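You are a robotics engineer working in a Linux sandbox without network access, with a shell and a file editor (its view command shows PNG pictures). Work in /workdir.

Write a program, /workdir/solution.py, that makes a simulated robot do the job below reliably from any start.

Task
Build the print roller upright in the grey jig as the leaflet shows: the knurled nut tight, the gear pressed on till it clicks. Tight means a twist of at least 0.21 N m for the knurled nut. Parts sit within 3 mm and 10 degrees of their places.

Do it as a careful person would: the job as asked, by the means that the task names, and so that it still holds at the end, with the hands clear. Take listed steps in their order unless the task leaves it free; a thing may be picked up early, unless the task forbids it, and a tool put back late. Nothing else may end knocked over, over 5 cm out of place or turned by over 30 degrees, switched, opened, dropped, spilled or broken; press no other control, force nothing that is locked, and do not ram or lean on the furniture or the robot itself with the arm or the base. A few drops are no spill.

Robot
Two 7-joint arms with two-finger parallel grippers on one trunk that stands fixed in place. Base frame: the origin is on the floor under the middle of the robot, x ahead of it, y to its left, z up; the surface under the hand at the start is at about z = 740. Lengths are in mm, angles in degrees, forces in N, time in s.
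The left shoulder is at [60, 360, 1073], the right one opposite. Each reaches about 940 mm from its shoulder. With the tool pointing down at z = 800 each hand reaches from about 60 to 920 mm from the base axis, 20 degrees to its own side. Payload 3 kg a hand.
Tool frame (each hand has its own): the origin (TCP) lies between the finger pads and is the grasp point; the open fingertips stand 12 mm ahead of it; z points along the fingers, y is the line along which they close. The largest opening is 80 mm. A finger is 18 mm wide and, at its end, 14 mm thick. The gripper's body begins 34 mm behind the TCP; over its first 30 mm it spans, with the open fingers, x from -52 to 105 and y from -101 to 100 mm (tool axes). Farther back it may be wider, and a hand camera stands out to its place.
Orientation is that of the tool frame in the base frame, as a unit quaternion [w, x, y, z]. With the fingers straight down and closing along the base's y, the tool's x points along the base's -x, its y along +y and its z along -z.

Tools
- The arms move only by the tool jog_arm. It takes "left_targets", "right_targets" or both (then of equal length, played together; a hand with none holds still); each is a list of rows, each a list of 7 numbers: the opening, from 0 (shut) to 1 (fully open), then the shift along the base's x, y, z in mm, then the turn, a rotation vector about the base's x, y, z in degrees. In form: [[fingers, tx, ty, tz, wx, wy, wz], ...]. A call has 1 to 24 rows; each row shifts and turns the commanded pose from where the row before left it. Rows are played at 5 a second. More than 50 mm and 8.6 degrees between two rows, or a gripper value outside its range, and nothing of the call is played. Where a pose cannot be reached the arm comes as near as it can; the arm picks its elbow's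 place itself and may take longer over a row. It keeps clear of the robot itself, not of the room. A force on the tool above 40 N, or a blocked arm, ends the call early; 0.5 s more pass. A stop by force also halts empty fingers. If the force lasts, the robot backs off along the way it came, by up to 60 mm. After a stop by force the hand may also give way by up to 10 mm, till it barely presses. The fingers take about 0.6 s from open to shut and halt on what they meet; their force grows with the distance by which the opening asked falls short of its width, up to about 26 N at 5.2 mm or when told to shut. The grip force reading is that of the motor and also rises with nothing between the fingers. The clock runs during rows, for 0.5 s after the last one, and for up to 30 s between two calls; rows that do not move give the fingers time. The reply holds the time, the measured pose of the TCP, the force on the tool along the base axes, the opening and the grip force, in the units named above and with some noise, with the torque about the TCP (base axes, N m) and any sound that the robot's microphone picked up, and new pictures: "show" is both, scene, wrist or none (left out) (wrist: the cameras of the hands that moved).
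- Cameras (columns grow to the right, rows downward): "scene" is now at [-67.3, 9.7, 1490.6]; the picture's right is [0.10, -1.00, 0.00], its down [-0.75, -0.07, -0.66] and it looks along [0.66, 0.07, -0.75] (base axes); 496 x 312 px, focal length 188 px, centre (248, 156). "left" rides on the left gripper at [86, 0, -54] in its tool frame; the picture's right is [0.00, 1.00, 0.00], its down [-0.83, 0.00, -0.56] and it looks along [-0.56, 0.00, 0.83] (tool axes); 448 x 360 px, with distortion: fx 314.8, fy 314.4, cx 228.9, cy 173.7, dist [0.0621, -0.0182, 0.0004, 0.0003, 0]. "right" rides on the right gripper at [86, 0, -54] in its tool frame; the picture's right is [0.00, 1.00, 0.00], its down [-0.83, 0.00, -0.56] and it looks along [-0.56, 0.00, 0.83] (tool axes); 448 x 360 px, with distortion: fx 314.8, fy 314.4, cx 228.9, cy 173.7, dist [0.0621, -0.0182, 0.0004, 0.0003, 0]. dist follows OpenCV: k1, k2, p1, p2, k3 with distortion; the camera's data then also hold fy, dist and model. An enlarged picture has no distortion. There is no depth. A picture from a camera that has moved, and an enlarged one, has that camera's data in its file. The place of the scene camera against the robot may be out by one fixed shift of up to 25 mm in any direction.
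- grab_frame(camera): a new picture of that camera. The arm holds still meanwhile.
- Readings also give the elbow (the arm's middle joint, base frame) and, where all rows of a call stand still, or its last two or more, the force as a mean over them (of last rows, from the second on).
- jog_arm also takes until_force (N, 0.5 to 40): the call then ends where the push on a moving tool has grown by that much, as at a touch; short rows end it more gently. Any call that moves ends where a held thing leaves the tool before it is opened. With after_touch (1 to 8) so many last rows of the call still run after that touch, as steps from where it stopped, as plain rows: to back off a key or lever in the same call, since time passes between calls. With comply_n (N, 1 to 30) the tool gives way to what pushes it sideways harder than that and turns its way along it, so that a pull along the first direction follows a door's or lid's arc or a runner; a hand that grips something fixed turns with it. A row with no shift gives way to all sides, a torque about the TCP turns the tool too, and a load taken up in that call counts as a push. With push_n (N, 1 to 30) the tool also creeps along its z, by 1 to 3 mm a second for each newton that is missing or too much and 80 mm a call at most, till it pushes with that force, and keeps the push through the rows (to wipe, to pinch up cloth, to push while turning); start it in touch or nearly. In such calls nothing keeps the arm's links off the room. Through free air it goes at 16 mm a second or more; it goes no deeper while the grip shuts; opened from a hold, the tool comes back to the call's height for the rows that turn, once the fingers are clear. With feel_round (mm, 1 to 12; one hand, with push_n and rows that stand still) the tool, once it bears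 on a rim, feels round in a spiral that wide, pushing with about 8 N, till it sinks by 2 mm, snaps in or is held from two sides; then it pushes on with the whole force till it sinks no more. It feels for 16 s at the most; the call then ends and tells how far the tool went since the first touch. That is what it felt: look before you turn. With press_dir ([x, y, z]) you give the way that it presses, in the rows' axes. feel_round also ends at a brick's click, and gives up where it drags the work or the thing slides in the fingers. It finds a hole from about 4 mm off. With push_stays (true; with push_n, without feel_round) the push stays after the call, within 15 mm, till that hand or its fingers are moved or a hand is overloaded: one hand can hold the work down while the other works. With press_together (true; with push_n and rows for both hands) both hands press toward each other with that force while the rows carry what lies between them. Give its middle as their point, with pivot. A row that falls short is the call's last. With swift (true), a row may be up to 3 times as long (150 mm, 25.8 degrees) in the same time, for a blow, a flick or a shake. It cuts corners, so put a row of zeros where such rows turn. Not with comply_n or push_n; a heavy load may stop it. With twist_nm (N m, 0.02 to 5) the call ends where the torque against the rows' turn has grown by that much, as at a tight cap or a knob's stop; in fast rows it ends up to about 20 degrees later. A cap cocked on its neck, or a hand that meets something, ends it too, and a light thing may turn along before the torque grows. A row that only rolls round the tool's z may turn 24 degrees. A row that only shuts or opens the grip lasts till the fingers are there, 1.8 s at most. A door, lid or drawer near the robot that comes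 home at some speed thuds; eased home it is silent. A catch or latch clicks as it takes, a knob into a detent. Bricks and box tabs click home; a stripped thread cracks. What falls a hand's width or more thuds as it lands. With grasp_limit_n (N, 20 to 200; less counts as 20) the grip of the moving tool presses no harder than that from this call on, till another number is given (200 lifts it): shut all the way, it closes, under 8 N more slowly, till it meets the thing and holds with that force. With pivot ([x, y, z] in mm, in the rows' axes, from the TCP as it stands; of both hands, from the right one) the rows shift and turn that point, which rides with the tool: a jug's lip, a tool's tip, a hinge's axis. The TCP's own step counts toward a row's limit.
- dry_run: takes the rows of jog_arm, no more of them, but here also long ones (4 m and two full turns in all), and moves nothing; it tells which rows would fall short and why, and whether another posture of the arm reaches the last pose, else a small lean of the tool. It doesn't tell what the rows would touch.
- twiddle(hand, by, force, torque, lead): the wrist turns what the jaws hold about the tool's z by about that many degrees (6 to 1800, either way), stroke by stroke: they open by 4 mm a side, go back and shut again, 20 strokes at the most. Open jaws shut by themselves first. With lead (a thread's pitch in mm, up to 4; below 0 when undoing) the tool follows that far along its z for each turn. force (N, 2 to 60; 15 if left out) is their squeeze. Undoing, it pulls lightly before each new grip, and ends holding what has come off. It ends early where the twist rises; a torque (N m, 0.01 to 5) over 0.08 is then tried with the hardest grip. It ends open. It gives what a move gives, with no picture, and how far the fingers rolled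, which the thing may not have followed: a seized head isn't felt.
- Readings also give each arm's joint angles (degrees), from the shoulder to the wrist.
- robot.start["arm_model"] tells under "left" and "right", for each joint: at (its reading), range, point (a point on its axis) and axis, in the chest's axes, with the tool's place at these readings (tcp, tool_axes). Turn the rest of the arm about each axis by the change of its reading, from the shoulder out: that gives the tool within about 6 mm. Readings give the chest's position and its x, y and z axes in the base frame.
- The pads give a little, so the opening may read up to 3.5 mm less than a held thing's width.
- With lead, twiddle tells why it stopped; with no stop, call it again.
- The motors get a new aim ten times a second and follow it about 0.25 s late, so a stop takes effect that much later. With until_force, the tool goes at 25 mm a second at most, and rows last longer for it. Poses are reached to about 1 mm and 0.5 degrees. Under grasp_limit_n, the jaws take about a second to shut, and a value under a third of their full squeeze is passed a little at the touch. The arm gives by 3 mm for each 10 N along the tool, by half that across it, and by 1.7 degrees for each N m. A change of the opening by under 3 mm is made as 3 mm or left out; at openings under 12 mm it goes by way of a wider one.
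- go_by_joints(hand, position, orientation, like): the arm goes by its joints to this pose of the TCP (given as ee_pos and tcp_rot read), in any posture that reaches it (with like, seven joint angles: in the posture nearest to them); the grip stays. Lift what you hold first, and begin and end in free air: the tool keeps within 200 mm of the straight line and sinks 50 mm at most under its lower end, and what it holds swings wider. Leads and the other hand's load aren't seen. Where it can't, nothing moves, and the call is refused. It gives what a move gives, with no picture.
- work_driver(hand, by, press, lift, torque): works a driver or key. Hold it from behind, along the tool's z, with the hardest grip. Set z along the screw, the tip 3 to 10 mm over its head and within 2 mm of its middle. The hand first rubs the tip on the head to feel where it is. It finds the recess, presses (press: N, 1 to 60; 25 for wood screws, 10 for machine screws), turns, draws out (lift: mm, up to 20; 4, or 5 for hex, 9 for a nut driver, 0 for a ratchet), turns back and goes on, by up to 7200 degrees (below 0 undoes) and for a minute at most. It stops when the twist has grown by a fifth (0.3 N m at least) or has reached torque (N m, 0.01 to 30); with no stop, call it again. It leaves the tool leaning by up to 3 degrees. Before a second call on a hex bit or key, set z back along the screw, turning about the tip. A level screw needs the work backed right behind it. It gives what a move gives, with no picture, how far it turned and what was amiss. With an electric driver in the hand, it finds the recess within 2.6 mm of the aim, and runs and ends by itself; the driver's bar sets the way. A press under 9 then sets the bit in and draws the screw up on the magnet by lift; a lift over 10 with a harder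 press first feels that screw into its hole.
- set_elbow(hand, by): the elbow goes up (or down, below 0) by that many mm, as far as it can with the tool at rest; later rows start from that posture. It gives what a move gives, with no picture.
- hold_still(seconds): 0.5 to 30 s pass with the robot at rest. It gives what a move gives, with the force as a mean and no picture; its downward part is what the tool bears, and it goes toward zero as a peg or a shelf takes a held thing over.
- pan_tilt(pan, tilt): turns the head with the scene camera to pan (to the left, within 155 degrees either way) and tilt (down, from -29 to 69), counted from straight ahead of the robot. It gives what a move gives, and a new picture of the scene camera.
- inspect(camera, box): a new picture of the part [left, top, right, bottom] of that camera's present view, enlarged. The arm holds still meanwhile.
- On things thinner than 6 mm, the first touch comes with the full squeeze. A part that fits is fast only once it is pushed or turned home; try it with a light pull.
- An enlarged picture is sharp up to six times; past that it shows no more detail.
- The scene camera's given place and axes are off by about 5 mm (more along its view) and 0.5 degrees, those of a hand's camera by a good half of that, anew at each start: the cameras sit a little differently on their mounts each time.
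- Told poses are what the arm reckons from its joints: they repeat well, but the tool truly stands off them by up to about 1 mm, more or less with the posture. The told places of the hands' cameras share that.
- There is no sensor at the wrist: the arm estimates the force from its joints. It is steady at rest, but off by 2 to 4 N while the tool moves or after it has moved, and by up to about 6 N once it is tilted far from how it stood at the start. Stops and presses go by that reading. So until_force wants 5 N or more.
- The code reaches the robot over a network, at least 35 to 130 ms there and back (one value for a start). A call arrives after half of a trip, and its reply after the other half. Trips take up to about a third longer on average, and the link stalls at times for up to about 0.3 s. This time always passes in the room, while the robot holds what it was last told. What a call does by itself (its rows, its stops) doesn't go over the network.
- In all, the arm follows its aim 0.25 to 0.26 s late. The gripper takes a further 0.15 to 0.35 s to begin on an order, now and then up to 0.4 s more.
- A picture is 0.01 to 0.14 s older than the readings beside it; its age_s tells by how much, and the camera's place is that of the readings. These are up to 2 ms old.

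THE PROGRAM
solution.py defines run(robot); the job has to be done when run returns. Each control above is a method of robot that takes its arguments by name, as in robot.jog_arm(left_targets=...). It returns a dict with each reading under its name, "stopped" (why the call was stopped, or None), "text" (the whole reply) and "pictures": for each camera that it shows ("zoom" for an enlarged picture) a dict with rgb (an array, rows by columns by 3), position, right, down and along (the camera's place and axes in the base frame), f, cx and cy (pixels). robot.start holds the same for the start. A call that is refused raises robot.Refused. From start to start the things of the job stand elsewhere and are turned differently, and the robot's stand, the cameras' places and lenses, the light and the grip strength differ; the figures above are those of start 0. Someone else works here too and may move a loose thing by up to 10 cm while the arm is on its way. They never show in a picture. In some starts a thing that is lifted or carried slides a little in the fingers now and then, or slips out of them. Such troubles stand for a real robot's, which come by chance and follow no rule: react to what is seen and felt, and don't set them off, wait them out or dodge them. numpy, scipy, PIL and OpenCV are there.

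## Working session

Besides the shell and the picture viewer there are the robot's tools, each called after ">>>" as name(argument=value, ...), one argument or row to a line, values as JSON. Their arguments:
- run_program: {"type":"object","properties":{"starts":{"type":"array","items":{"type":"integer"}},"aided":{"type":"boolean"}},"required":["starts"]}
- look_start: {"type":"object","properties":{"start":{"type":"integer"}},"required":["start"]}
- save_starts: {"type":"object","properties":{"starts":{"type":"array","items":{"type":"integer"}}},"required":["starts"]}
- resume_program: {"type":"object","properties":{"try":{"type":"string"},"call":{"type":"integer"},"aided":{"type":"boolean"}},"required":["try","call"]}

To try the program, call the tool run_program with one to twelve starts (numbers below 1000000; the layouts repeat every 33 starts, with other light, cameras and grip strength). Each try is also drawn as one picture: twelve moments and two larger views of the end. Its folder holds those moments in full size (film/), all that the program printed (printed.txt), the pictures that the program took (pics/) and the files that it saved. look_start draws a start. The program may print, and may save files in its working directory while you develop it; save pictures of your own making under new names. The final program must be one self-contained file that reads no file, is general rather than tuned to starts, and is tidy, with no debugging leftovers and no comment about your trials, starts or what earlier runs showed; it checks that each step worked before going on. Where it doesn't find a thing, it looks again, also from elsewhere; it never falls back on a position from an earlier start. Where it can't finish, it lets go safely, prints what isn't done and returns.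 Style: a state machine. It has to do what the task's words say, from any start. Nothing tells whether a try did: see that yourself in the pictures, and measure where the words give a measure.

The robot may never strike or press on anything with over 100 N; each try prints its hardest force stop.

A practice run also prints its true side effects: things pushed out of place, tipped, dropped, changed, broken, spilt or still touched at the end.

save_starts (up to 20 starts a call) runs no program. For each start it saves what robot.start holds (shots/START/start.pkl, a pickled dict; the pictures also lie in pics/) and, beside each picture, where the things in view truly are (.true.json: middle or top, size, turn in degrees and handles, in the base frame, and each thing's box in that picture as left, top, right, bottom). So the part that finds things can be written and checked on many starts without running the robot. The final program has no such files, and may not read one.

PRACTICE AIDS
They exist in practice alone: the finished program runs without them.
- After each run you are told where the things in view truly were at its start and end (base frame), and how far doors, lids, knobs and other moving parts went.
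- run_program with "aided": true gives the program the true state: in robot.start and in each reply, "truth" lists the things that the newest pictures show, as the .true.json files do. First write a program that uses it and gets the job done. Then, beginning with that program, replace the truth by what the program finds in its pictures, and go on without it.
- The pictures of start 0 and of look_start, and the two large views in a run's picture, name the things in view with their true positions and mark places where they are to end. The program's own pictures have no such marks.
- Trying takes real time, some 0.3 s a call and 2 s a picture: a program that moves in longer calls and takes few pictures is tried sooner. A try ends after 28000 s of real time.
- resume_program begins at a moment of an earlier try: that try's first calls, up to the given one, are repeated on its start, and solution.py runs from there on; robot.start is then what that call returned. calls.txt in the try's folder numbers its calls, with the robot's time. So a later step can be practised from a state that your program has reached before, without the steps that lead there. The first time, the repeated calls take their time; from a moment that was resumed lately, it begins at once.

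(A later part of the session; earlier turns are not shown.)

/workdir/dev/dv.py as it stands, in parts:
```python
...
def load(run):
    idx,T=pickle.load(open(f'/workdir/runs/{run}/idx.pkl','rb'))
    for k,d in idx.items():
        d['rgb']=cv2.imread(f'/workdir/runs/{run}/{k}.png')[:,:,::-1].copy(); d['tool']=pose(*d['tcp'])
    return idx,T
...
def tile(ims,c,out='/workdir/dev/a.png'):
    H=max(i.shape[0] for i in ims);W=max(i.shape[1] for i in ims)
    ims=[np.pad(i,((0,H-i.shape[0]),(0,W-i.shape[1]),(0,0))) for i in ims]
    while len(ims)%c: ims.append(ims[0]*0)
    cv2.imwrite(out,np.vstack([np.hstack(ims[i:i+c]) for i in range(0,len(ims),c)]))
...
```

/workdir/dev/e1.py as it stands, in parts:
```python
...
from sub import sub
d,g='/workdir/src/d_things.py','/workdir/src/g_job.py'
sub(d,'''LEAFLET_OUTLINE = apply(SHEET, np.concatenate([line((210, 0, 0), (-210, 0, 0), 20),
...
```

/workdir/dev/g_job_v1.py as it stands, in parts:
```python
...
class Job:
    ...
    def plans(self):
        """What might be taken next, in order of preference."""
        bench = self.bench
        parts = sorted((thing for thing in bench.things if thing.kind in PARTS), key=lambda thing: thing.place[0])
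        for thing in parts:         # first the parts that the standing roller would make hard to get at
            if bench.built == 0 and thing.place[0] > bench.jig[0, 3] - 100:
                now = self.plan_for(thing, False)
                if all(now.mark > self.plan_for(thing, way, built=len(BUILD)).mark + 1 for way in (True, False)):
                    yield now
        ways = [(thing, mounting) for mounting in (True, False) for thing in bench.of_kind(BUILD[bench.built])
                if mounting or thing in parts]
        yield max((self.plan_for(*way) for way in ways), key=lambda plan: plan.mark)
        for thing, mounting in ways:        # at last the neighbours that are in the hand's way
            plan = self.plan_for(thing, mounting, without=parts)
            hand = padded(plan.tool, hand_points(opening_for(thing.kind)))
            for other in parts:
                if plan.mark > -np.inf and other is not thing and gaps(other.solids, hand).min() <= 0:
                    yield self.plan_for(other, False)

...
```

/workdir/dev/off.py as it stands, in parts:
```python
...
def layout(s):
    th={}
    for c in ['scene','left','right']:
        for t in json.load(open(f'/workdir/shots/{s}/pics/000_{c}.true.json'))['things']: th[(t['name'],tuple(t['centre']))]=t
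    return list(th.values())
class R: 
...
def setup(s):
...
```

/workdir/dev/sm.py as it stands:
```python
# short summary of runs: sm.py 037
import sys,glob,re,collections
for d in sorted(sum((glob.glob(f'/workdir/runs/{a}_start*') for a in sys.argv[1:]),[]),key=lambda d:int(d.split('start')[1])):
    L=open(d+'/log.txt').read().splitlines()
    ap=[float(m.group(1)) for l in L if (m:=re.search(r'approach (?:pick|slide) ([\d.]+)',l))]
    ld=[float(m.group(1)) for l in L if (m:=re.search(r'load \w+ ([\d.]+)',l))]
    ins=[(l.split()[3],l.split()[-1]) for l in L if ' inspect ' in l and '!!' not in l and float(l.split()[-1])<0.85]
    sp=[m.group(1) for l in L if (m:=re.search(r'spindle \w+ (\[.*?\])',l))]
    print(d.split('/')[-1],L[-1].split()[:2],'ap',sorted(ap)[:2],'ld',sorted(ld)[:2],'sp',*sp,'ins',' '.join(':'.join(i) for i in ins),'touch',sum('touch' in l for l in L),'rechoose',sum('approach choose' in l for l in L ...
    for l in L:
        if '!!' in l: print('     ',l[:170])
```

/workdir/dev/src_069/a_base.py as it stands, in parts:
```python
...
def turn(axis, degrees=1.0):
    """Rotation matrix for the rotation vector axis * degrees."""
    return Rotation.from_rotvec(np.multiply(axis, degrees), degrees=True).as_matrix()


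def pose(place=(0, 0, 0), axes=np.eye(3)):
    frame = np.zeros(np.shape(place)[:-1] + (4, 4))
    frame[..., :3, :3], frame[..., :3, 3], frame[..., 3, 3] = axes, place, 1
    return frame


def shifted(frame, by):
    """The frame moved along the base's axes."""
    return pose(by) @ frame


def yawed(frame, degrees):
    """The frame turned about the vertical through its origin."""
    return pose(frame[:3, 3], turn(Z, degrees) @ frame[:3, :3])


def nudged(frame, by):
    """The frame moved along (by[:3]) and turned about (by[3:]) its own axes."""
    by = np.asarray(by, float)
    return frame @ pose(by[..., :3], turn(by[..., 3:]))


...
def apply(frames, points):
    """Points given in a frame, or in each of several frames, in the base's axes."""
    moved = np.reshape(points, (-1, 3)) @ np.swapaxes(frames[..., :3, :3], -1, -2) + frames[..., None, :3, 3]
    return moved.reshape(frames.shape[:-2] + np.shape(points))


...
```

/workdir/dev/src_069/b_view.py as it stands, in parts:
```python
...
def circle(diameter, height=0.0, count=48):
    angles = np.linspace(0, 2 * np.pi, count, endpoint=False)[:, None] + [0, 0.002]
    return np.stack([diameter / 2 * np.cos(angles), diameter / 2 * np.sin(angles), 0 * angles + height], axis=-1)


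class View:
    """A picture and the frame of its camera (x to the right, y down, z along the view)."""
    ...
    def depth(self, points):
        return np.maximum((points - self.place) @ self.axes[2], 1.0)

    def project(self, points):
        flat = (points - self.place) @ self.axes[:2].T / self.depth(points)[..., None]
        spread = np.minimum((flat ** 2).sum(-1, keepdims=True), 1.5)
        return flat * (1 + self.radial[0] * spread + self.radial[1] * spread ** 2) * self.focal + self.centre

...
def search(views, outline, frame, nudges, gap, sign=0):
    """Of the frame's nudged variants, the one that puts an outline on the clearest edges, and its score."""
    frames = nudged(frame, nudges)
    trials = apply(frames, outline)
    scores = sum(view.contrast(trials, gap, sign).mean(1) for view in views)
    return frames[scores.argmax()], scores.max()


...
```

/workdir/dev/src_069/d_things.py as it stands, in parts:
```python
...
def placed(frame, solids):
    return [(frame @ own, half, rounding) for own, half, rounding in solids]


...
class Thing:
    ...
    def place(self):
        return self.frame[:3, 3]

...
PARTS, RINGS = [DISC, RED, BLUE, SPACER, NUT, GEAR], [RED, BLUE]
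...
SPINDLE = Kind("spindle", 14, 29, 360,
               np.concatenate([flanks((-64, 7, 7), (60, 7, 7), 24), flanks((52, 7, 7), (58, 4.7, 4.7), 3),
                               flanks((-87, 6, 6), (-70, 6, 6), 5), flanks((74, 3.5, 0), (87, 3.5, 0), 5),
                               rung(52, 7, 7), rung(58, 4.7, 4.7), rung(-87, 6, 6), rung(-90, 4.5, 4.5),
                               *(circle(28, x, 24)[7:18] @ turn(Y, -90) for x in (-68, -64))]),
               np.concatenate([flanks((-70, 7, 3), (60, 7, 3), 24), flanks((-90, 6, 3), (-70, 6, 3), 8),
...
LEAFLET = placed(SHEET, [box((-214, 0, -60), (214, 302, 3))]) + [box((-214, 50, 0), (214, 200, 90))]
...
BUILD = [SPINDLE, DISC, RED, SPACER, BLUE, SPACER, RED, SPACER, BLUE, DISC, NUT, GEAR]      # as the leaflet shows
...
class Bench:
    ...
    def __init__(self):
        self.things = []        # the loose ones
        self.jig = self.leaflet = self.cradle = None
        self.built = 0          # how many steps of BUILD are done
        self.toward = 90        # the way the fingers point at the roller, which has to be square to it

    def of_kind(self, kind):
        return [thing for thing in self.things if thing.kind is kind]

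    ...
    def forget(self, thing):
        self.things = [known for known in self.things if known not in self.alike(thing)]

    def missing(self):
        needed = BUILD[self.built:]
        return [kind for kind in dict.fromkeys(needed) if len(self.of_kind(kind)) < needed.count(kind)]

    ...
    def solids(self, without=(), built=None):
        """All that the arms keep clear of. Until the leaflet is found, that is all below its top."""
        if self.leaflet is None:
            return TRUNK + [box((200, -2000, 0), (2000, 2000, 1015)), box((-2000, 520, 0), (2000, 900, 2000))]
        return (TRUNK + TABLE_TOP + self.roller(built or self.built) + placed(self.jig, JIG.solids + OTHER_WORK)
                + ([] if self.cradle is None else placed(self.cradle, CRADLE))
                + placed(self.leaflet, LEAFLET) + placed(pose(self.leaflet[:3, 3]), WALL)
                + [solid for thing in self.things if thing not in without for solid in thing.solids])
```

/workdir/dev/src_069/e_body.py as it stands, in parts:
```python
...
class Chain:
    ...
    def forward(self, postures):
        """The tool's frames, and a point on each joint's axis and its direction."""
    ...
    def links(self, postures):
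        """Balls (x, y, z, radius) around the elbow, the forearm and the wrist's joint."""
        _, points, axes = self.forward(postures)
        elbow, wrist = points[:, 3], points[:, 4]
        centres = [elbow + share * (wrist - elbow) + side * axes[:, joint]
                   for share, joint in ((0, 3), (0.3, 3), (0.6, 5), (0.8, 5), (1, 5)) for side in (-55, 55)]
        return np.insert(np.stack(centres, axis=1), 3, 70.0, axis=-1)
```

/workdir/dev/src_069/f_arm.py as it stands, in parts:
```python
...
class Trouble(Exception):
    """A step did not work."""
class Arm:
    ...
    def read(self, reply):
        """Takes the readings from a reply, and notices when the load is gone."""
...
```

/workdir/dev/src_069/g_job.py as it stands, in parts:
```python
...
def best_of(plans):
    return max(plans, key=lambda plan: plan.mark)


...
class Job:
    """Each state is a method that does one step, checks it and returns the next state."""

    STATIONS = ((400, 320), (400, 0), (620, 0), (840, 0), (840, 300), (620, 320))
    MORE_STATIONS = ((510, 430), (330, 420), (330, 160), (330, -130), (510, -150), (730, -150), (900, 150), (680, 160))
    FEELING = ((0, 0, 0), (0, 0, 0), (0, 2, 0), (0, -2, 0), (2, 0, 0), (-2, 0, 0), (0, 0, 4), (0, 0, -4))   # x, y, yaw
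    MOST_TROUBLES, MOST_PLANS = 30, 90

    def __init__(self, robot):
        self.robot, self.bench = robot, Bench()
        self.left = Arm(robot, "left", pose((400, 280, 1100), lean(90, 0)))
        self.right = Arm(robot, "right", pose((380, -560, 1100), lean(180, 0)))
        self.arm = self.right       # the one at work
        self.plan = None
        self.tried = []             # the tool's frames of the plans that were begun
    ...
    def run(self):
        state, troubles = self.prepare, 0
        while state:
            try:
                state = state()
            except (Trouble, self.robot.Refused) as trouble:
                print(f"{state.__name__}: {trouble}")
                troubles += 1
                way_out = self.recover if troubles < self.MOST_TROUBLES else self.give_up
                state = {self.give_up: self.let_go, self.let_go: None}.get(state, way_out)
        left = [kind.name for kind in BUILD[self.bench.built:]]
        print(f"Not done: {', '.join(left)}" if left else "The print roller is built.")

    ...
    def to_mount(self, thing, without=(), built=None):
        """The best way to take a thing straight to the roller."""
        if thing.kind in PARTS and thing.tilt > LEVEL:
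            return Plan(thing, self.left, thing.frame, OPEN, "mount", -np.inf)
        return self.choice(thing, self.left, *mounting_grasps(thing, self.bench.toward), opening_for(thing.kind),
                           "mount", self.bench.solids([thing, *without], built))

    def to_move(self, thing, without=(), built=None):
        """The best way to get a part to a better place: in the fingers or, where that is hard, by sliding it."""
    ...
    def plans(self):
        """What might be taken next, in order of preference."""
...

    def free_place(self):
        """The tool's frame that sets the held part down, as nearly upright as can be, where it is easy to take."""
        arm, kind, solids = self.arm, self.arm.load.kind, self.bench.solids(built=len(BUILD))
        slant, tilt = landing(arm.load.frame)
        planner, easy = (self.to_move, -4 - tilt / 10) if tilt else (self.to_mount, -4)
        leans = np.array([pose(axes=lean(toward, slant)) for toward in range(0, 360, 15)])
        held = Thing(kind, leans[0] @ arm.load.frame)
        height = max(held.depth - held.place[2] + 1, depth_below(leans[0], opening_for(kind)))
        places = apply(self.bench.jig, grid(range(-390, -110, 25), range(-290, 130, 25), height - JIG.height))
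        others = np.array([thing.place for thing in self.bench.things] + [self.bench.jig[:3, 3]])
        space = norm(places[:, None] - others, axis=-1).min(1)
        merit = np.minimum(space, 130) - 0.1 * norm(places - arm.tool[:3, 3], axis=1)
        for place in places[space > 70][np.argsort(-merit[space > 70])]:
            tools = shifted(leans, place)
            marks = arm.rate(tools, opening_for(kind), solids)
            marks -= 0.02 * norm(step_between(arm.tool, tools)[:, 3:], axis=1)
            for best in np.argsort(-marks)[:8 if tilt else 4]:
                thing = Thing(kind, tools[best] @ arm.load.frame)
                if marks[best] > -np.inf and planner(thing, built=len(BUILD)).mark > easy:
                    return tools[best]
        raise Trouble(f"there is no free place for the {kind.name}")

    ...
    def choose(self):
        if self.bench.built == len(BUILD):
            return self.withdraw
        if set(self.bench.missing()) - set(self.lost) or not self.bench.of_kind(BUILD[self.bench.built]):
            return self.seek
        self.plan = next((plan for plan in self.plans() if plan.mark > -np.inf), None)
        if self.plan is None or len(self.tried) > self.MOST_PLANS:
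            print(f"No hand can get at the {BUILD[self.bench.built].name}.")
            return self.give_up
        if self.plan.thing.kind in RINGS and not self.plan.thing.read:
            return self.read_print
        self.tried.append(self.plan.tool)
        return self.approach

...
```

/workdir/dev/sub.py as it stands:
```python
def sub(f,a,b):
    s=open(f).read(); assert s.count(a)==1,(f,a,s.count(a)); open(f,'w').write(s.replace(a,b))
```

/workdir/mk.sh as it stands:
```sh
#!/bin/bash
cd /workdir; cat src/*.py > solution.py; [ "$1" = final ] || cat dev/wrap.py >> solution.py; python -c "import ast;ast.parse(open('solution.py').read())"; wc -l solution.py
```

```bash
cd /workdir/dev && cat > t6.py <<'E'
from off import *
ims=[]
for s in (0,4,7,1):
    r=R(); r.start=st=pickle.load(open(f'/workdir/shots/{s}/start.pkl','rb')); j=Job(r); p=st['pictures']['scene']
    v=View(p,pose(p['position'],np.transpose([p['right'],p['down'],p['along']])),fingers_hide=False); k=2
    im=cv2.resize(v.image[:,:,::-1].astype(np.uint8),None,fx=k,fy=k,interpolation=cv2.INTER_CUBIC)
    for a in (j.left,j.right):
        _,P,A=a.chain.forward(a.posture[None]); P,A=P[0],A[0]
        if s==0: print(a.side,a.posture,P[3:],A[3:],a.chain.low,a.chain.high,sep='\n')
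        for share in (0.6,0.8,1):
            for off,col in ((0,(0,255,0)),(125,(0,0,255)),(-125,(255,0,0))):
                c=P[3]+share*(P[4]-P[3])+off*A[5]; u=v.project(c)*k
                cv2.circle(im,tuple(map(int,u)),int((55 if off==0 else 12)*k*v.focal[0]/v.depth(c)),col,1)
    ims.append(im[:400])
tile(ims,2)
E
python t6.py
```

```text
left
[  3.3 -22.2   3.6 144.4   1.6  57.7   5.8]
[[  16.67  357.16 1396.7 ]
 [ 383.37  317.63 1261.62]
 [ 383.37  317.63 1261.62]
 [ 471.06  308.69 1154.77]]
[[ 0.12  0.99  0.02]
 [-0.84  0.09  0.53]
 [ 0.1   0.99  0.  ]
 [-0.    0.    1.  ]]
[-160.  -95. -160.   10. -160.  -29. -205.]
[160.  95. 160. 170. 160. 175. 115.]
right
[ 22.3  -2.2   5.4 126.5   0.2  55.6  27.6]
[[ 121.68 -326.5  1391.89]
 [ 444.01 -158.01 1243.64]
 [ 444.01 -158.01 1243.64]
 [ 522.17 -117.28 1136.7 ]]
[[-0.46  0.89 -0.  ]
 [ 0.73  0.38 -0.56]
 [-0.46  0.89 -0.  ]
 [ 0.    0.   -1.  ]]
[-160.  -95. -160.   10. -160.  -29. -205.]
[160.  95. 160. 170. 160. 175. 115.]
```

View /workdir/dev/a.png

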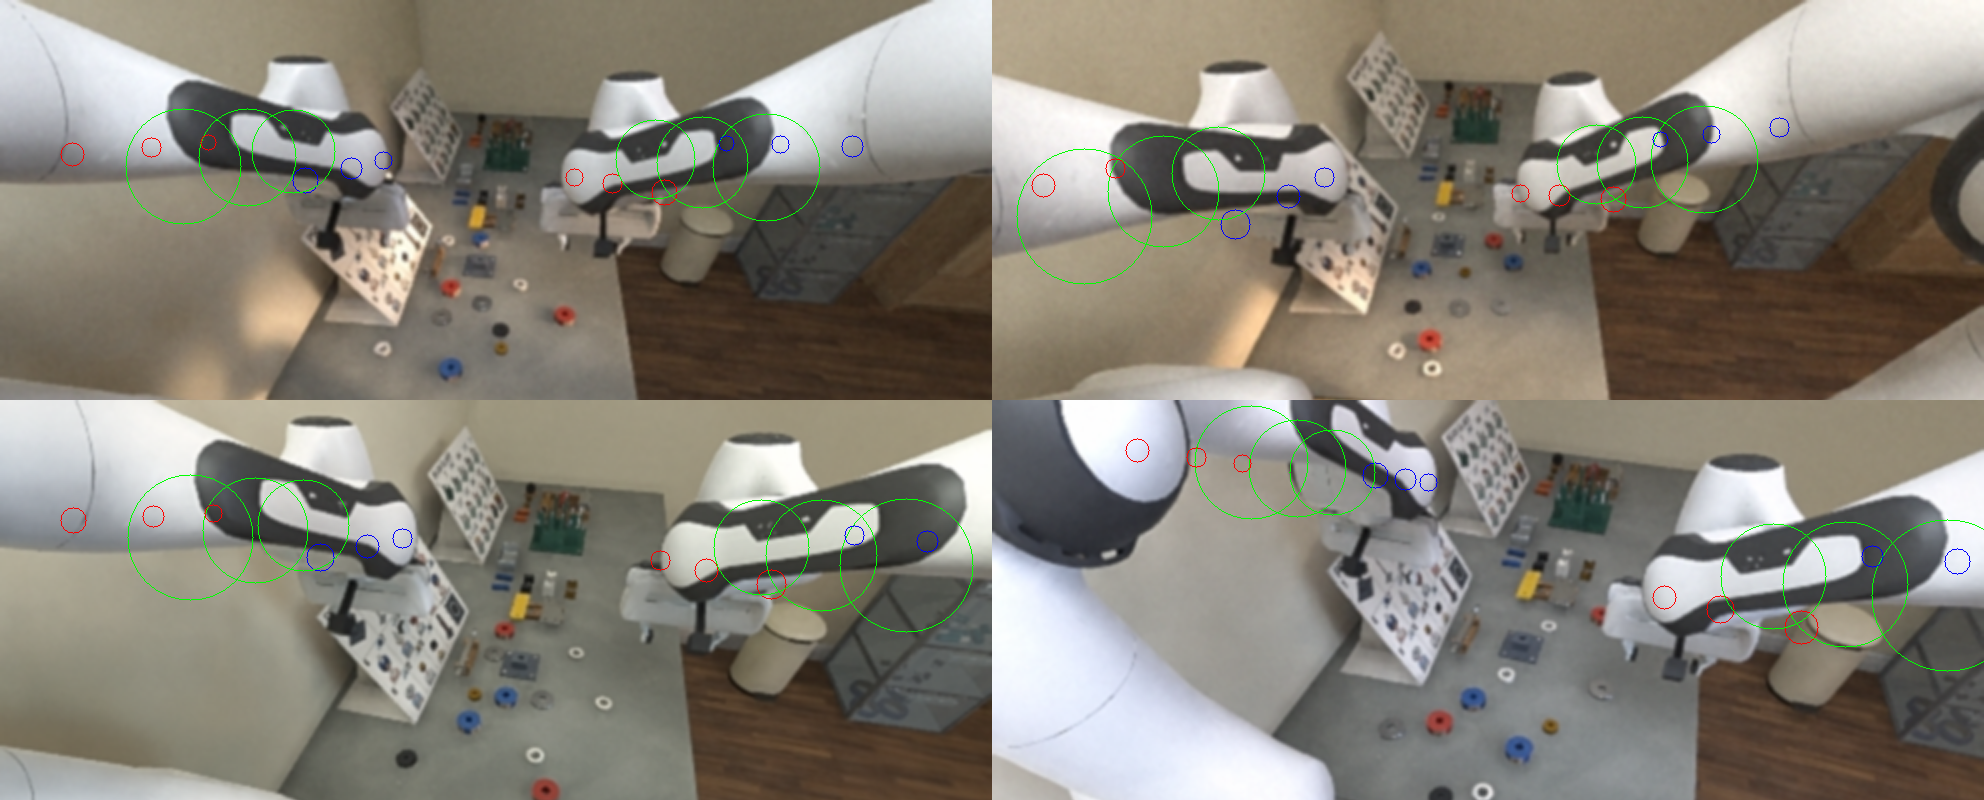

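```bash
cd /workdir && python - <<'E'
import sys; sys.path.insert(0,'dev')
from sub import sub
sub('src/e_body.py','''        """Balls (x, y, z, radius) around the elbow, the forearm and the wrist's joint."""
        _, points, axes = self.forward(postures)
        elbow, wrist = points[:, 3], points[:, 4]
        centres = [elbow + share * (wrist - elbow) + side * axes[:, joint]
                   for share, joint in ((0, 3), (0.3, 3), (0.6, 5), (0.8, 5), (1, 5)) for side in (-55, 55)]
''','''        """Balls (x, y, z, radius) around the elbow and the forearm, which bulges on its inner side."""
        _, points, axes = self.forward(postures)
        elbow, wrist, outward = points[:, 3], points[:, 4], axes * np.sign(self.points[0, 1])
        centres = [elbow + share * (wrist - elbow) + side * outward[:, joint]
                   for share, joint, outer in ((0, 3, 55), (0.3, 3, 55), (0.6, 5, 20), (0.8, 5, 15), (1, 5, 15))
                   for side in (-55, outer)]
''')
E
cat > dev/t7.py <<'E'
# how surely can each hard part be fetched, under errors of the estimates?
from off import *
rng=np.random.default_rng(0)
for s in map(int,sys.argv[1:]):
    j=setup(s); b=j.bench; parts=[t for t in b.things if t.kind in PARTS]
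    def best(th):
        late=best_of([j.to_mount(th,b.things,12),j.to_move(th,b.things,12)])
        if late.mark>-9 or th.place[0]<b.jig[0,3]-100: return late
        return best_of([late,j.to_move(th,parts)])
    for th in parts:
        if j.to_mount(th,b.things,12).mark>-6: continue
        p=best(th)
        if p.mark>-11: continue
        f,l,c=th.frame,b.leaflet,b.cradle; res=[]
        for k in range(5):
            th.frame=shifted(f,(*rng.normal(0,1.5,2),0)); b.leaflet=yawed(shifted(l,(0,-2-1.5*k,0)),rng.normal(0,.5)); b.cradle=shifted(c,(*rng.normal(0,1,2),0))
            q=best(th); res.append(f'{q.purpose[:2]}{q.mark:.0f}')
        th.frame,b.leaflet,b.cradle=f,l,c
        print(s,th.kind.name,th.place[:2],p.arm.side,p.purpose,f'{p.mark:.0f}',*res,flush=True)
    sp=b.of_kind(SPINDLE)[0]; l=b.leaflet; res=[]
    for k in (0,4,8): b.leaflet=shifted(l,(0,-k,0)); res.append(j.to_mount(sp,parts).mark)
    if min(res)<-16: print(s,'spindle',np.array(res),flush=True)
E
cd dev; (OMP_NUM_THREADS=1 timeout 570 python t7.py $(seq 0 2 32) > /tmp/a0 2>&1 & OMP_NUM_THREADS=1 timeout 570 python t7.py $(seq 1 2 32) > /tmp/a1 2>&1; wait; cat /tmp/a0 /tmp/a1 | sort -n)
```

```text
0 spindle [-16.37 -18.79 -24.96]
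0 white spacer [871. 250.] left set aside -14 se-14 se-15 se-14 se-15 se-18
1 spindle [-15.92 -18.79 -22.49]
2 spindle [-13.64 -15.92 -18.79]
4 spindle [-19.74 -25.2    -inf]
5 spindle [-18.79 -25.2  -27.08]
6 red ring [943. 306.] left slide -14 sl-15 sl-15 sl-15 sl-15 sl-16
7 spindle [-15.2  -15.92 -18.79]
9 spindle [-18.79 -19.65 -25.2 ]
12 spindle [-18.79 -23.17 -25.2 ]
15 spindle [-18.79 -23.17 -25.2 ]
16 spindle [-11.7  -15.92 -18.34]
19 spindle [-18.79 -23.17 -25.2 ]
19 white spacer [940. 371.] left slide -17 sl-17 sl-17 sl-17 sl-16 sl-17
22 spindle [-21.  -25.2  -inf]
23 spindle [-25.2  -inf  -inf]
24 spindle [-20.04 -25.2    -inf]
25 spindle [-25.2  -inf  -inf]
26 white spacer [935. 276.] left slide -28 sl-27 sl-28 sl-35 sl-36 mo-inf
28 spindle [-25.2  -inf  -inf]
29 white spacer [857. 365.] left set aside -16 se-16 se-18 se-16 se-19 se-18
30 spindle [-18.79 -23.17 -25.2 ]
31 spindle [-25.2  -26.04   -inf]
```

```bash
cd /workdir/dev && cat > t8.py <<'E'
from off import *
import re
for d in sorted(glob.glob('/workdir/runs/06[67]_*')+glob.glob('/workdir/runs/059_*')):
    s=int(d.split('start')[1]); L=open(d+'/log.txt').read()
    m=re.search(r'survey \[(.*?)\] az\S+ up\[.*?\] \[(.*?)\] az(\S+)',L); sp=re.search(r"'spindle', 'left', 'mount', (\S+), '\[(.*?)\] az\S+ up\[(.*?)\]",L)
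    T=[t for t in layout(s%33) if t['name']=='leaflet']
    if not(m and sp and T): continue
    t=T[0]; tr=nudged(pose(t['centre'],turn(Z,t['yaw'])),(0,-95,-133,0,0,0)); e=pose(np.array(m.group(2).split(),float),turn(Z,float(m.group(3))))
    c=np.array([t for t in layout(s%33) if t['name'].startswith('square sp')][0]['centre'])
    print(s,s%33,'true gap %.1f est %.1f'%(-apply(inv(tr),c)[1],-apply(inv(e),c)[1]),'mark',sp.group(1),sp.group(3))
E
python t8.py
```

```text
199 1 true gap 50.3 est 48.9 mark -17.2   0.   17.2 -54.6
201 3 true gap 57.0 est 55.5 mark -11.6  -0.   14.8 -55.3
202 4 true gap 42.8 est 42.1 mark -20.5  -0.   19.6 -53.8
203 5 true gap 43.8 est 41.9 mark -22.1   0.   19.6 -53.8
205 7 true gap 53.4 est 51.5 mark -14.5   0.   17.2 -54.6
206 8 true gap 58.0 est 57.8 mark -11.4  -0.1  14.8 -55.3
207 9 true gap 46.9 est 45.2 mark -19.3   0.1  19.6 -53.8
208 10 true gap 58.6 est 57.7 mark -11.4   0.   14.8 -55.3
209 11 true gap 60.8 est 59.7 mark -9.7   0.   12.4 -55.9
200 2 true gap 54.0 est 52.9 mark -14.0  -0.   14.8 -55.3
322 25 true gap 38.4 est 35.9 mark -23.8  -0.   21.9 -52.9
323 26 true gap 64.0 est 62.0 mark -8.7  -0.   12.4 -55.9
377 14 true gap 64.0 est 61.7 mark -8.7  -0.   12.4 -55.9
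390 27 true gap 64.0 est 63.8 mark -8.7  -0.   12.4 -55.9
541 13 true gap 67.0 est 66.1 mark -7.7  -0.   10.  -56.4
542 14 true gap 64.0 est 62.6 mark -8.7   0.   12.4 -55.9
544 16 true gap 55.6 est 54.6 mark -13.2   0.   14.8 -55.3
545 17 true gap 61.3 est 60.7 mark -9.8  -0.1  12.4 -55.9
546 18 true gap 57.0 est 56.9 mark -11.9   0.   14.8 -55.3
548 20 true gap 64.0 est 63.3 mark -8.7   0.1  12.4 -55.9
549 21 true gap 64.0 est 62.2 mark -8.8   0.1  12.4 -55.9
550 22 true gap 42.5 est 40.8 mark -22.6  -0.   19.6 -53.8
551 23 true gap 37.8 est 36.1 mark -26.6  -0.   21.9 -52.9
```

```bash
cd /workdir && python - <<'E'
import sys; sys.path.insert(0,'dev')
from sub import sub
sub('src/d_things.py','''        self.toward = 90        # the way the fingers point at the roller, which has to be square to it
''','''        self.toward = 90        # the way the fingers point at the roller, which has to be square to it
        self.leeway = 0         # how much of their padding the arms may use up toward the leaflet
''')
sub('src/d_things.py','''                + placed(self.leaflet, LEAFLET) + placed(pose''','''                + placed(self.leaflet @ pose(Y * self.leeway), LEAFLET) + placed(pose''')
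sub('src/g_job.py','''    def free_place(self):
''','''    def next_plan(self, leeway):
        self.bench.leeway = leeway
        return next((plan for plan in self.plans() if plan.mark > -np.inf), None)

    def free_place(self):
''')
sub('src/g_job.py','''        if self.bench.built == len(BUILD):
            return self.withdraw
        if set(self.bench.missing()) - set(self.lost) or not self.bench.of_kind(BUILD[self.bench.built]):
            return self.seek
        self.plan = next((plan for plan in self.plans() if plan.mark > -np.inf), None)
        if self.plan is None or len(self.tried) > self.MOST_PLANS:
            print(f"No hand can get at the {BUILD[self.bench.built].name}.")
            return self.give_up
''','''        bench = self.bench
        if bench.built == len(BUILD):
            return self.withdraw
        if len(self.tried) > self.MOST_PLANS:
            return self.give_up
        kind = BUILD[bench.built]
        if set(bench.missing()) - set(self.lost) or not bench.of_kind(kind):
            return self.seek
        self.plan = self.next_plan(leeway=0) or self.next_plan(leeway=6)
        if self.plan is None:
            for thing in bench.of_kind(kind):       # so that it is looked at anew
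                bench.forget(thing)
            raise Trouble(f"no hand can get at the {kind.name}")
''')
sub('src/g_job.py','''        state, troubles = self.prepare, 0
''','''        state, troubles = self.prepare, []
''')
sub('src/g_job.py','''                troubles += 1
                way_out = self.recover if troubles < self.MOST_TROUBLES else self.give_up
''','''                troubles.append((self.bench.built, str(trouble)))
                hopeless = len(troubles) > self.MOST_TROUBLES or troubles.count(troubles[-1]) > self.MOST_REPEATS
                way_out = self.give_up if hopeless else self.recover
''')
sub('src/g_job.py','MOST_TROUBLES, MOST_PLANS = 30, 90','MOST_TROUBLES, MOST_REPEATS, MOST_PLANS = 35, 7, 90')
E
awk 'length>120' src/*.py; ./mk.sh
```

```text
1519 solution.py
```

>>> run_program(
  starts=[554,587,567,580],
  aided=true,
)

```text
start 554: the program ran to its end; ended at 1022 s after 417 calls; force stops 0; side effects: none; picture: runs/071_start554/film.png
truly, at the start (base frame, mm): square spindle middle [763.0, 270.0, 769.0], turned 0.0 degrees; bearer disc middle [619.0, 62.0, 744.0], turned 9.0 degrees; red print ring middle [502.0, 206.0, 750.0], turned -123.0 degrees; white spacer middle [622.0, -50.0, 744.0], turned 34.0 degrees; blue print ring middle [485.0, -89.0, 750.0], turned -117.0 degrees; white spacer middle [425.0, 307.0, 744.0], turned 134.0 degrees; red print ring middle [816.0, 29.0, 750.0], turned -27.0 degrees; white spacer middle [935.0, 276.0, 744.0], turned 85.0 degrees; blue print ring middle [600.0, 164.0, 750.0], turned 106.0 degrees; bearer disc middle [694.0, 211.0, 744.0], turned 174.0 degrees; knurled nut middle [484.0, 118.0, 746.0], turned -82.0 degrees; black drive gear middle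 [398.0, 17.0, 745.0], turned 151.0 degrees; leaflet middle [765.0, 429.0, 873.0], turned 0.0 degrees
truly, at the end (base frame, mm): square spindle middle [765.0, 135.0, 840.0], turned 1.0 degrees; bearer disc middle [765.0, 135.0, 780.0], turned 2.0 degrees; red print ring middle [765.0, 135.0, 852.0], turned -90.0 degrees; blue print ring middle [765.0, 135.0, 823.0], turned -90.0 degrees; red print ring middle [765.0, 135.0, 794.0], turned 1.0 degrees; blue print ring middle [765.0, 135.0, 881.0], turned 89.0 degrees; bearer disc middle [765.0, 135.0, 895.0], turned 178.0 degrees; knurled nut middle [765.0, 135.0, 905.0], turned 76.0 degrees; black drive gear middle [765.0, 135.0, 921.0], turned -38.0 degrees
mount: the bearer disc slipped out of the fingers
The print roller is built.

start 587: the program ran to its end; ended at 1017 s after 402 calls; force stops 0; side effects: none; picture: runs/071_start587/film.png
truly, at the start (base frame, mm): square spindle middle [763.0, 270.0, 769.0], turned 0.0 degrees; bearer disc middle [619.0, 62.0, 744.0], turned 9.0 degrees; red print ring middle [502.0, 206.0, 750.0], turned -123.0 degrees; white spacer middle [622.0, -50.0, 744.0], turned 34.0 degrees; blue print ring middle [485.0, -89.0, 750.0], turned -117.0 degrees; white spacer middle [425.0, 307.0, 744.0], turned 134.0 degrees; red print ring middle [816.0, 29.0, 750.0], turned -27.0 degrees; white spacer middle [935.0, 276.0, 744.0], turned 85.0 degrees; blue print ring middle [600.0, 164.0, 750.0], turned 106.0 degrees; bearer disc middle [694.0, 211.0, 744.0], turned 174.0 degrees; knurled nut middle [484.0, 118.0, 746.0], turned -82.0 degrees; black drive gear middle [398.0, 17.0, 745.0], turned 151.0 degrees; leaflet middle [765.0, 429.0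, 873.0], turned 0.0 degrees
truly, at the end (base frame, mm): square spindle middle [765.0, 135.0, 840.0], turned 1.0 degrees; bearer disc middle [765.0, 134.0, 780.0], turned -89.0 degrees; red print ring middle [765.0, 135.0, 852.0], turned -90.0 degrees; blue print ring middle [765.0, 135.0, 823.0], turned -89.0 degrees; red print ring middle [765.0, 135.0, 794.0], turned 1.0 degrees; blue print ring middle [765.0, 134.0, 881.0], turned 89.0 degrees; bearer disc middle [765.0, 135.0, 895.0], turned 179.0 degrees; knurled nut middle [765.0, 135.0, 905.0], turned 88.0 degrees; black drive gear middle [765.0, 135.0, 921.0], turned -37.0 degrees
The print roller is built.

start 567: the program ran to its end; ended at 978 s after 406 calls; force stops 0; side effects: none; picture: runs/071_start567/film.png
truly, at the start (base frame, mm): square spindle middle [713.0, 320.0, 769.0], turned 0.0 degrees; bearer disc middle [326.0, -29.0, 744.0], turned 166.0 degrees; red print ring middle [519.0, 116.0, 750.0], turned 150.0 degrees; white spacer middle [478.0, 409.0, 744.0], turned 60.0 degrees; blue print ring middle [418.0, 57.0, 750.0], turned -48.0 degrees; white spacer middle [666.0, 36.0, 744.0], turned 1.0 degrees; red print ring middle [943.0, 306.0, 750.0], turned -111.0 degrees; white spacer middle [834.0, 188.0, 744.0], turned -11.0 degrees; blue print ring middle [825.0, 109.0, 750.0], turned 138.0 degrees; bearer disc middle [389.0, 173.0, 744.0], turned -85.0 degrees; knurled nut middle [748.0, 6.0, 746.0], turned 12.0 degrees; black drive gear middle [625.0, 257.0, 745.0], turned 108.0 degrees; leaflet middle [759.0, 475.0, 873.0], turned -2.0 degrees
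truly, at the end (base frame, mm): square spindle middle [715.0, 185.0, 840.0], turned 0.0 degrees; bearer disc middle [715.0, 185.0, 895.0], turned 87.0 degrees; red print ring middle [715.0, 185.0, 794.0], turned 179.0 degrees; blue print ring middle [715.0, 185.0, 881.0], turned -93.0 degrees; red print ring middle [715.0, 185.0, 852.0], turned -2.0 degrees; blue print ring middle [715.0, 185.0, 823.0], turned 179.0 degrees; bearer disc middle [715.0, 185.0, 780.0], turned -90.0 degrees; knurled nut middle [715.0, 185.0, 905.0], turned -20.0 degrees; black drive gear middle [715.0, 185.0, 921.0], turned 125.0 degrees
The print roller is built.

start 580: the program ran to its end; ended at 1012 s after 423 calls; force stops 0; side effects: none; picture: runs/071_start580/film.png
truly, at the start (base frame, mm): square spindle middle [813.0, 420.0, 769.0], turned 0.0 degrees; bearer disc middle [626.0, 340.0, 744.0], turned -98.0 degrees; red print ring middle [437.0, 211.0, 750.0], turned 38.0 degrees; white spacer middle [380.0, 324.0, 744.0], turned -114.0 degrees; blue print ring middle [923.0, 196.0, 750.0], turned 99.0 degrees; white spacer middle [541.0, 318.0, 744.0], turned 119.0 degrees; red print ring middle [761.0, 356.0, 750.0], turned -145.0 degrees; white spacer middle [940.0, 371.0, 744.0], turned -34.0 degrees; blue print ring middle [707.0, 271.0, 750.0], turned -172.0 degrees; bearer disc middle [660.0, 178.0, 744.0], turned 20.0 degrees; knurled nut middle [724.0, 88.0, 746.0], turned -119.0 degrees; black drive gear middle [535.0, 528.0, 745.0], turned 172.0 degrees
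truly, at the end (base frame, mm): square spindle middle [815.0, 285.0, 840.0], turned 1.0 degrees; bearer disc middle [815.0, 286.0, 895.0], turned -92.0 degrees; red print ring middle [816.0, 285.0, 794.0], turned 1.0 degrees; blue print ring middle [815.0, 286.0, 823.0], turned 90.0 degrees; red print ring middle [815.0, 285.0, 852.0], turned 179.0 degrees; blue print ring middle [815.0, 286.0, 881.0], turned -92.0 degrees; bearer disc middle [815.0, 285.0, 780.0], turned 1.0 degrees; knurled nut middle [815.0, 285.0, 905.0], turned -135.0 degrees; black drive gear middle [815.0, 285.0, 921.0], turned 106.0 degrees
The print roller is built.
```

```bash
cd /workdir && python dev/sm.py 071 | grep -v refused | cut -c1-200; grep -h -A4 "'slide'" runs/071_*/log.txt | grep -E "slide'|feel|travel" | cut -c1-170 | head -20; grep -h twist_nm runs/071_start554/log.txt | cut -c1-260; tail -n 45 runs/071_start554/calls.txt | head -8 | cut -c1-200; ./mk.sh final; rm -rf dev/src_072; cp -r src dev/src_072
```

```text
071_start554 ['415', '1022s'] ap [0.85, 0.89] ld [0.81, 0.81] sp [0.94, 0.68] ins 1:0.79 touch 2 rechoose 0 tw 7 6 heard ['thud', 'snap']
      105 269s !! travel the bearer disc slipped out of the fingers
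071_start567 ['406', '978s'] ap [0.87, 0.88] ld [0.83, 0.83] sp [0.99, 0.84] ins 1:0.81 touch 1 rechoose 0 tw 7 6 heard ['snap']
071_start580 ['423', '1012s'] ap [0.89, 0.93] ld [0.82, 0.82] sp [0.96, 0.87] ins 1:0.79 touch 1 rechoose 0 tw 7 6 heard ['snap']
071_start587 ['401', '1017s'] ap [0.89, 0.9] ld [0.83, 0.85] sp [0.93, 0.76] ins 1:0.81 touch 2 rechoose 0 tw 7 6 heard ['snap']
48 131s choose 0 approach ('white spacer', 'left', 'slide', -34.6, '[920.8 233.8 760.9] az-20.0 up[ 26.9  -9.8 -49.6]') 12 9.9
49 143s     travel left 2 [920.8 234.6 830.6] [  -4   72   22   52  -20   29 -187] [0 0 0 0 0 0 0] 0.1
55 155s     feel 1.8 [920.7 233.  759.3]
62 165s choose 0 read_print ('red ring', 'left', 'slide', -14.2, '[896.1 334.7 776.5] az40.0 up[ 24.   30.5 -42.2]') 12 12.9
63 182s     travel left 2 [920.  292.3 950.1] [   9   58   -4   53  -20   45 -130] [ 0  0  1  0 -1  0  0] 0.1
66 187s     travel left 2 [812.6 379.8 949.8] [ -2  38   0  83   8  48 -37] [0 0 0 0 0 0 0] 0.1
68 188s choose 0 approach ('red ring', 'left', 'slide', -14.2, '[896.1 334.7 776.5] az40.0 up[ 24.   30.5 -42.2]') 12 12.2
69 204s     travel left 2 [896.  335.  846.8] [  8  63  -4  59 -49  44 -96] [0 0 0 0 0 0 0] 0.1
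75 216s     feel 2.8 [897.  335.4 779.2]
48 142s choose 0 approach ('white spacer', 'left', 'slide', -15.6, '[923.4 327.3 760.9] az-20.0 up[ 26.9  -9.8 -49.6]') 12 11.4
49 157s     travel left 2 [923.4 327.3 830.2] [ -16   73   33   54  -31   31 -190] [ 0  0  0  0 -1  0  0] 0.1
55 170s     feel 1.3 [926.2 328.8 759.7]
48 126s choose 0 approach ('white spacer', 'left', 'slide', -34.0, '[919.8 234.7 760.9] az-20.0 up[ 26.9  -9.8 -49.6]') 12 10.1
49 139s     travel left 2 [919.6 235.4 830.8] [  -5   71   23   53  -21   29 -186] [0 0 0 0 0 0 0] 0.1
55 151s     feel 1.5 [921.1 234.2 759.4]
358 920s     jog_arm {'twist_nm': 0.25} {'stopped': 'stopped in row 5 (left hand): the torque grew by the amount asked'} [764.6, 134.1, 913.4] [0.9, -0.6, 0.5] [0.26, -0.02, 0.01]
362 925s     jog_arm {'twist_nm': 0.3} {'stopped': 'stopped in row 3 (left hand): the torque grew by the amount asked'} [764.5, 135.2, 913.5] [0.8, -1.7, -0.5] [0.47, -0.02, -0.06]
366 931s     jog_arm {'twist_nm': 0.3} {'stopped': 'stopped in row 3 (left hand): the torque grew by the amount asked'} [764.6, 134.7, 912.7] [1.0, -0.3, 0.0] [0.29, 0.06, -0.04]
370 936s     jog_arm {'twist_nm': 0.35} {'stopped': 'stopped in row 3 (left hand): the torque grew by the amount asked'} [764.6, 134.6, 912.8] [1.3, 0.4, -0.4] [0.17, 0.03, -0.18]
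374 941s     jog_arm {'twist_nm': 0.35} {'stopped': 'stopped in row 4 (left hand): the torque grew by the amount asked'} [764.7, 134.6, 912.8] [1.1, -0.5, -0.6] [0.22, -0.08, -0.06]
378 947s     jog_arm {'twist_nm': 0.4} {'stopped': 'stopped in row 4 (left hand): the torque grew by the amount asked'} [764.7, 134.8, 912.9] [1.5, -0.9, -0.4] [0.2, -0.01, -0.09]
371 937.6 s jog_arm
372 938.4 s jog_arm
373 940.2 s jog_arm
374 941.4 s jog_arm
375 943.1 s jog_arm
376 943.9 s jog_arm
377 945.6 s jog_arm
378 947.0 s jog_arm
1447 solution.py
```

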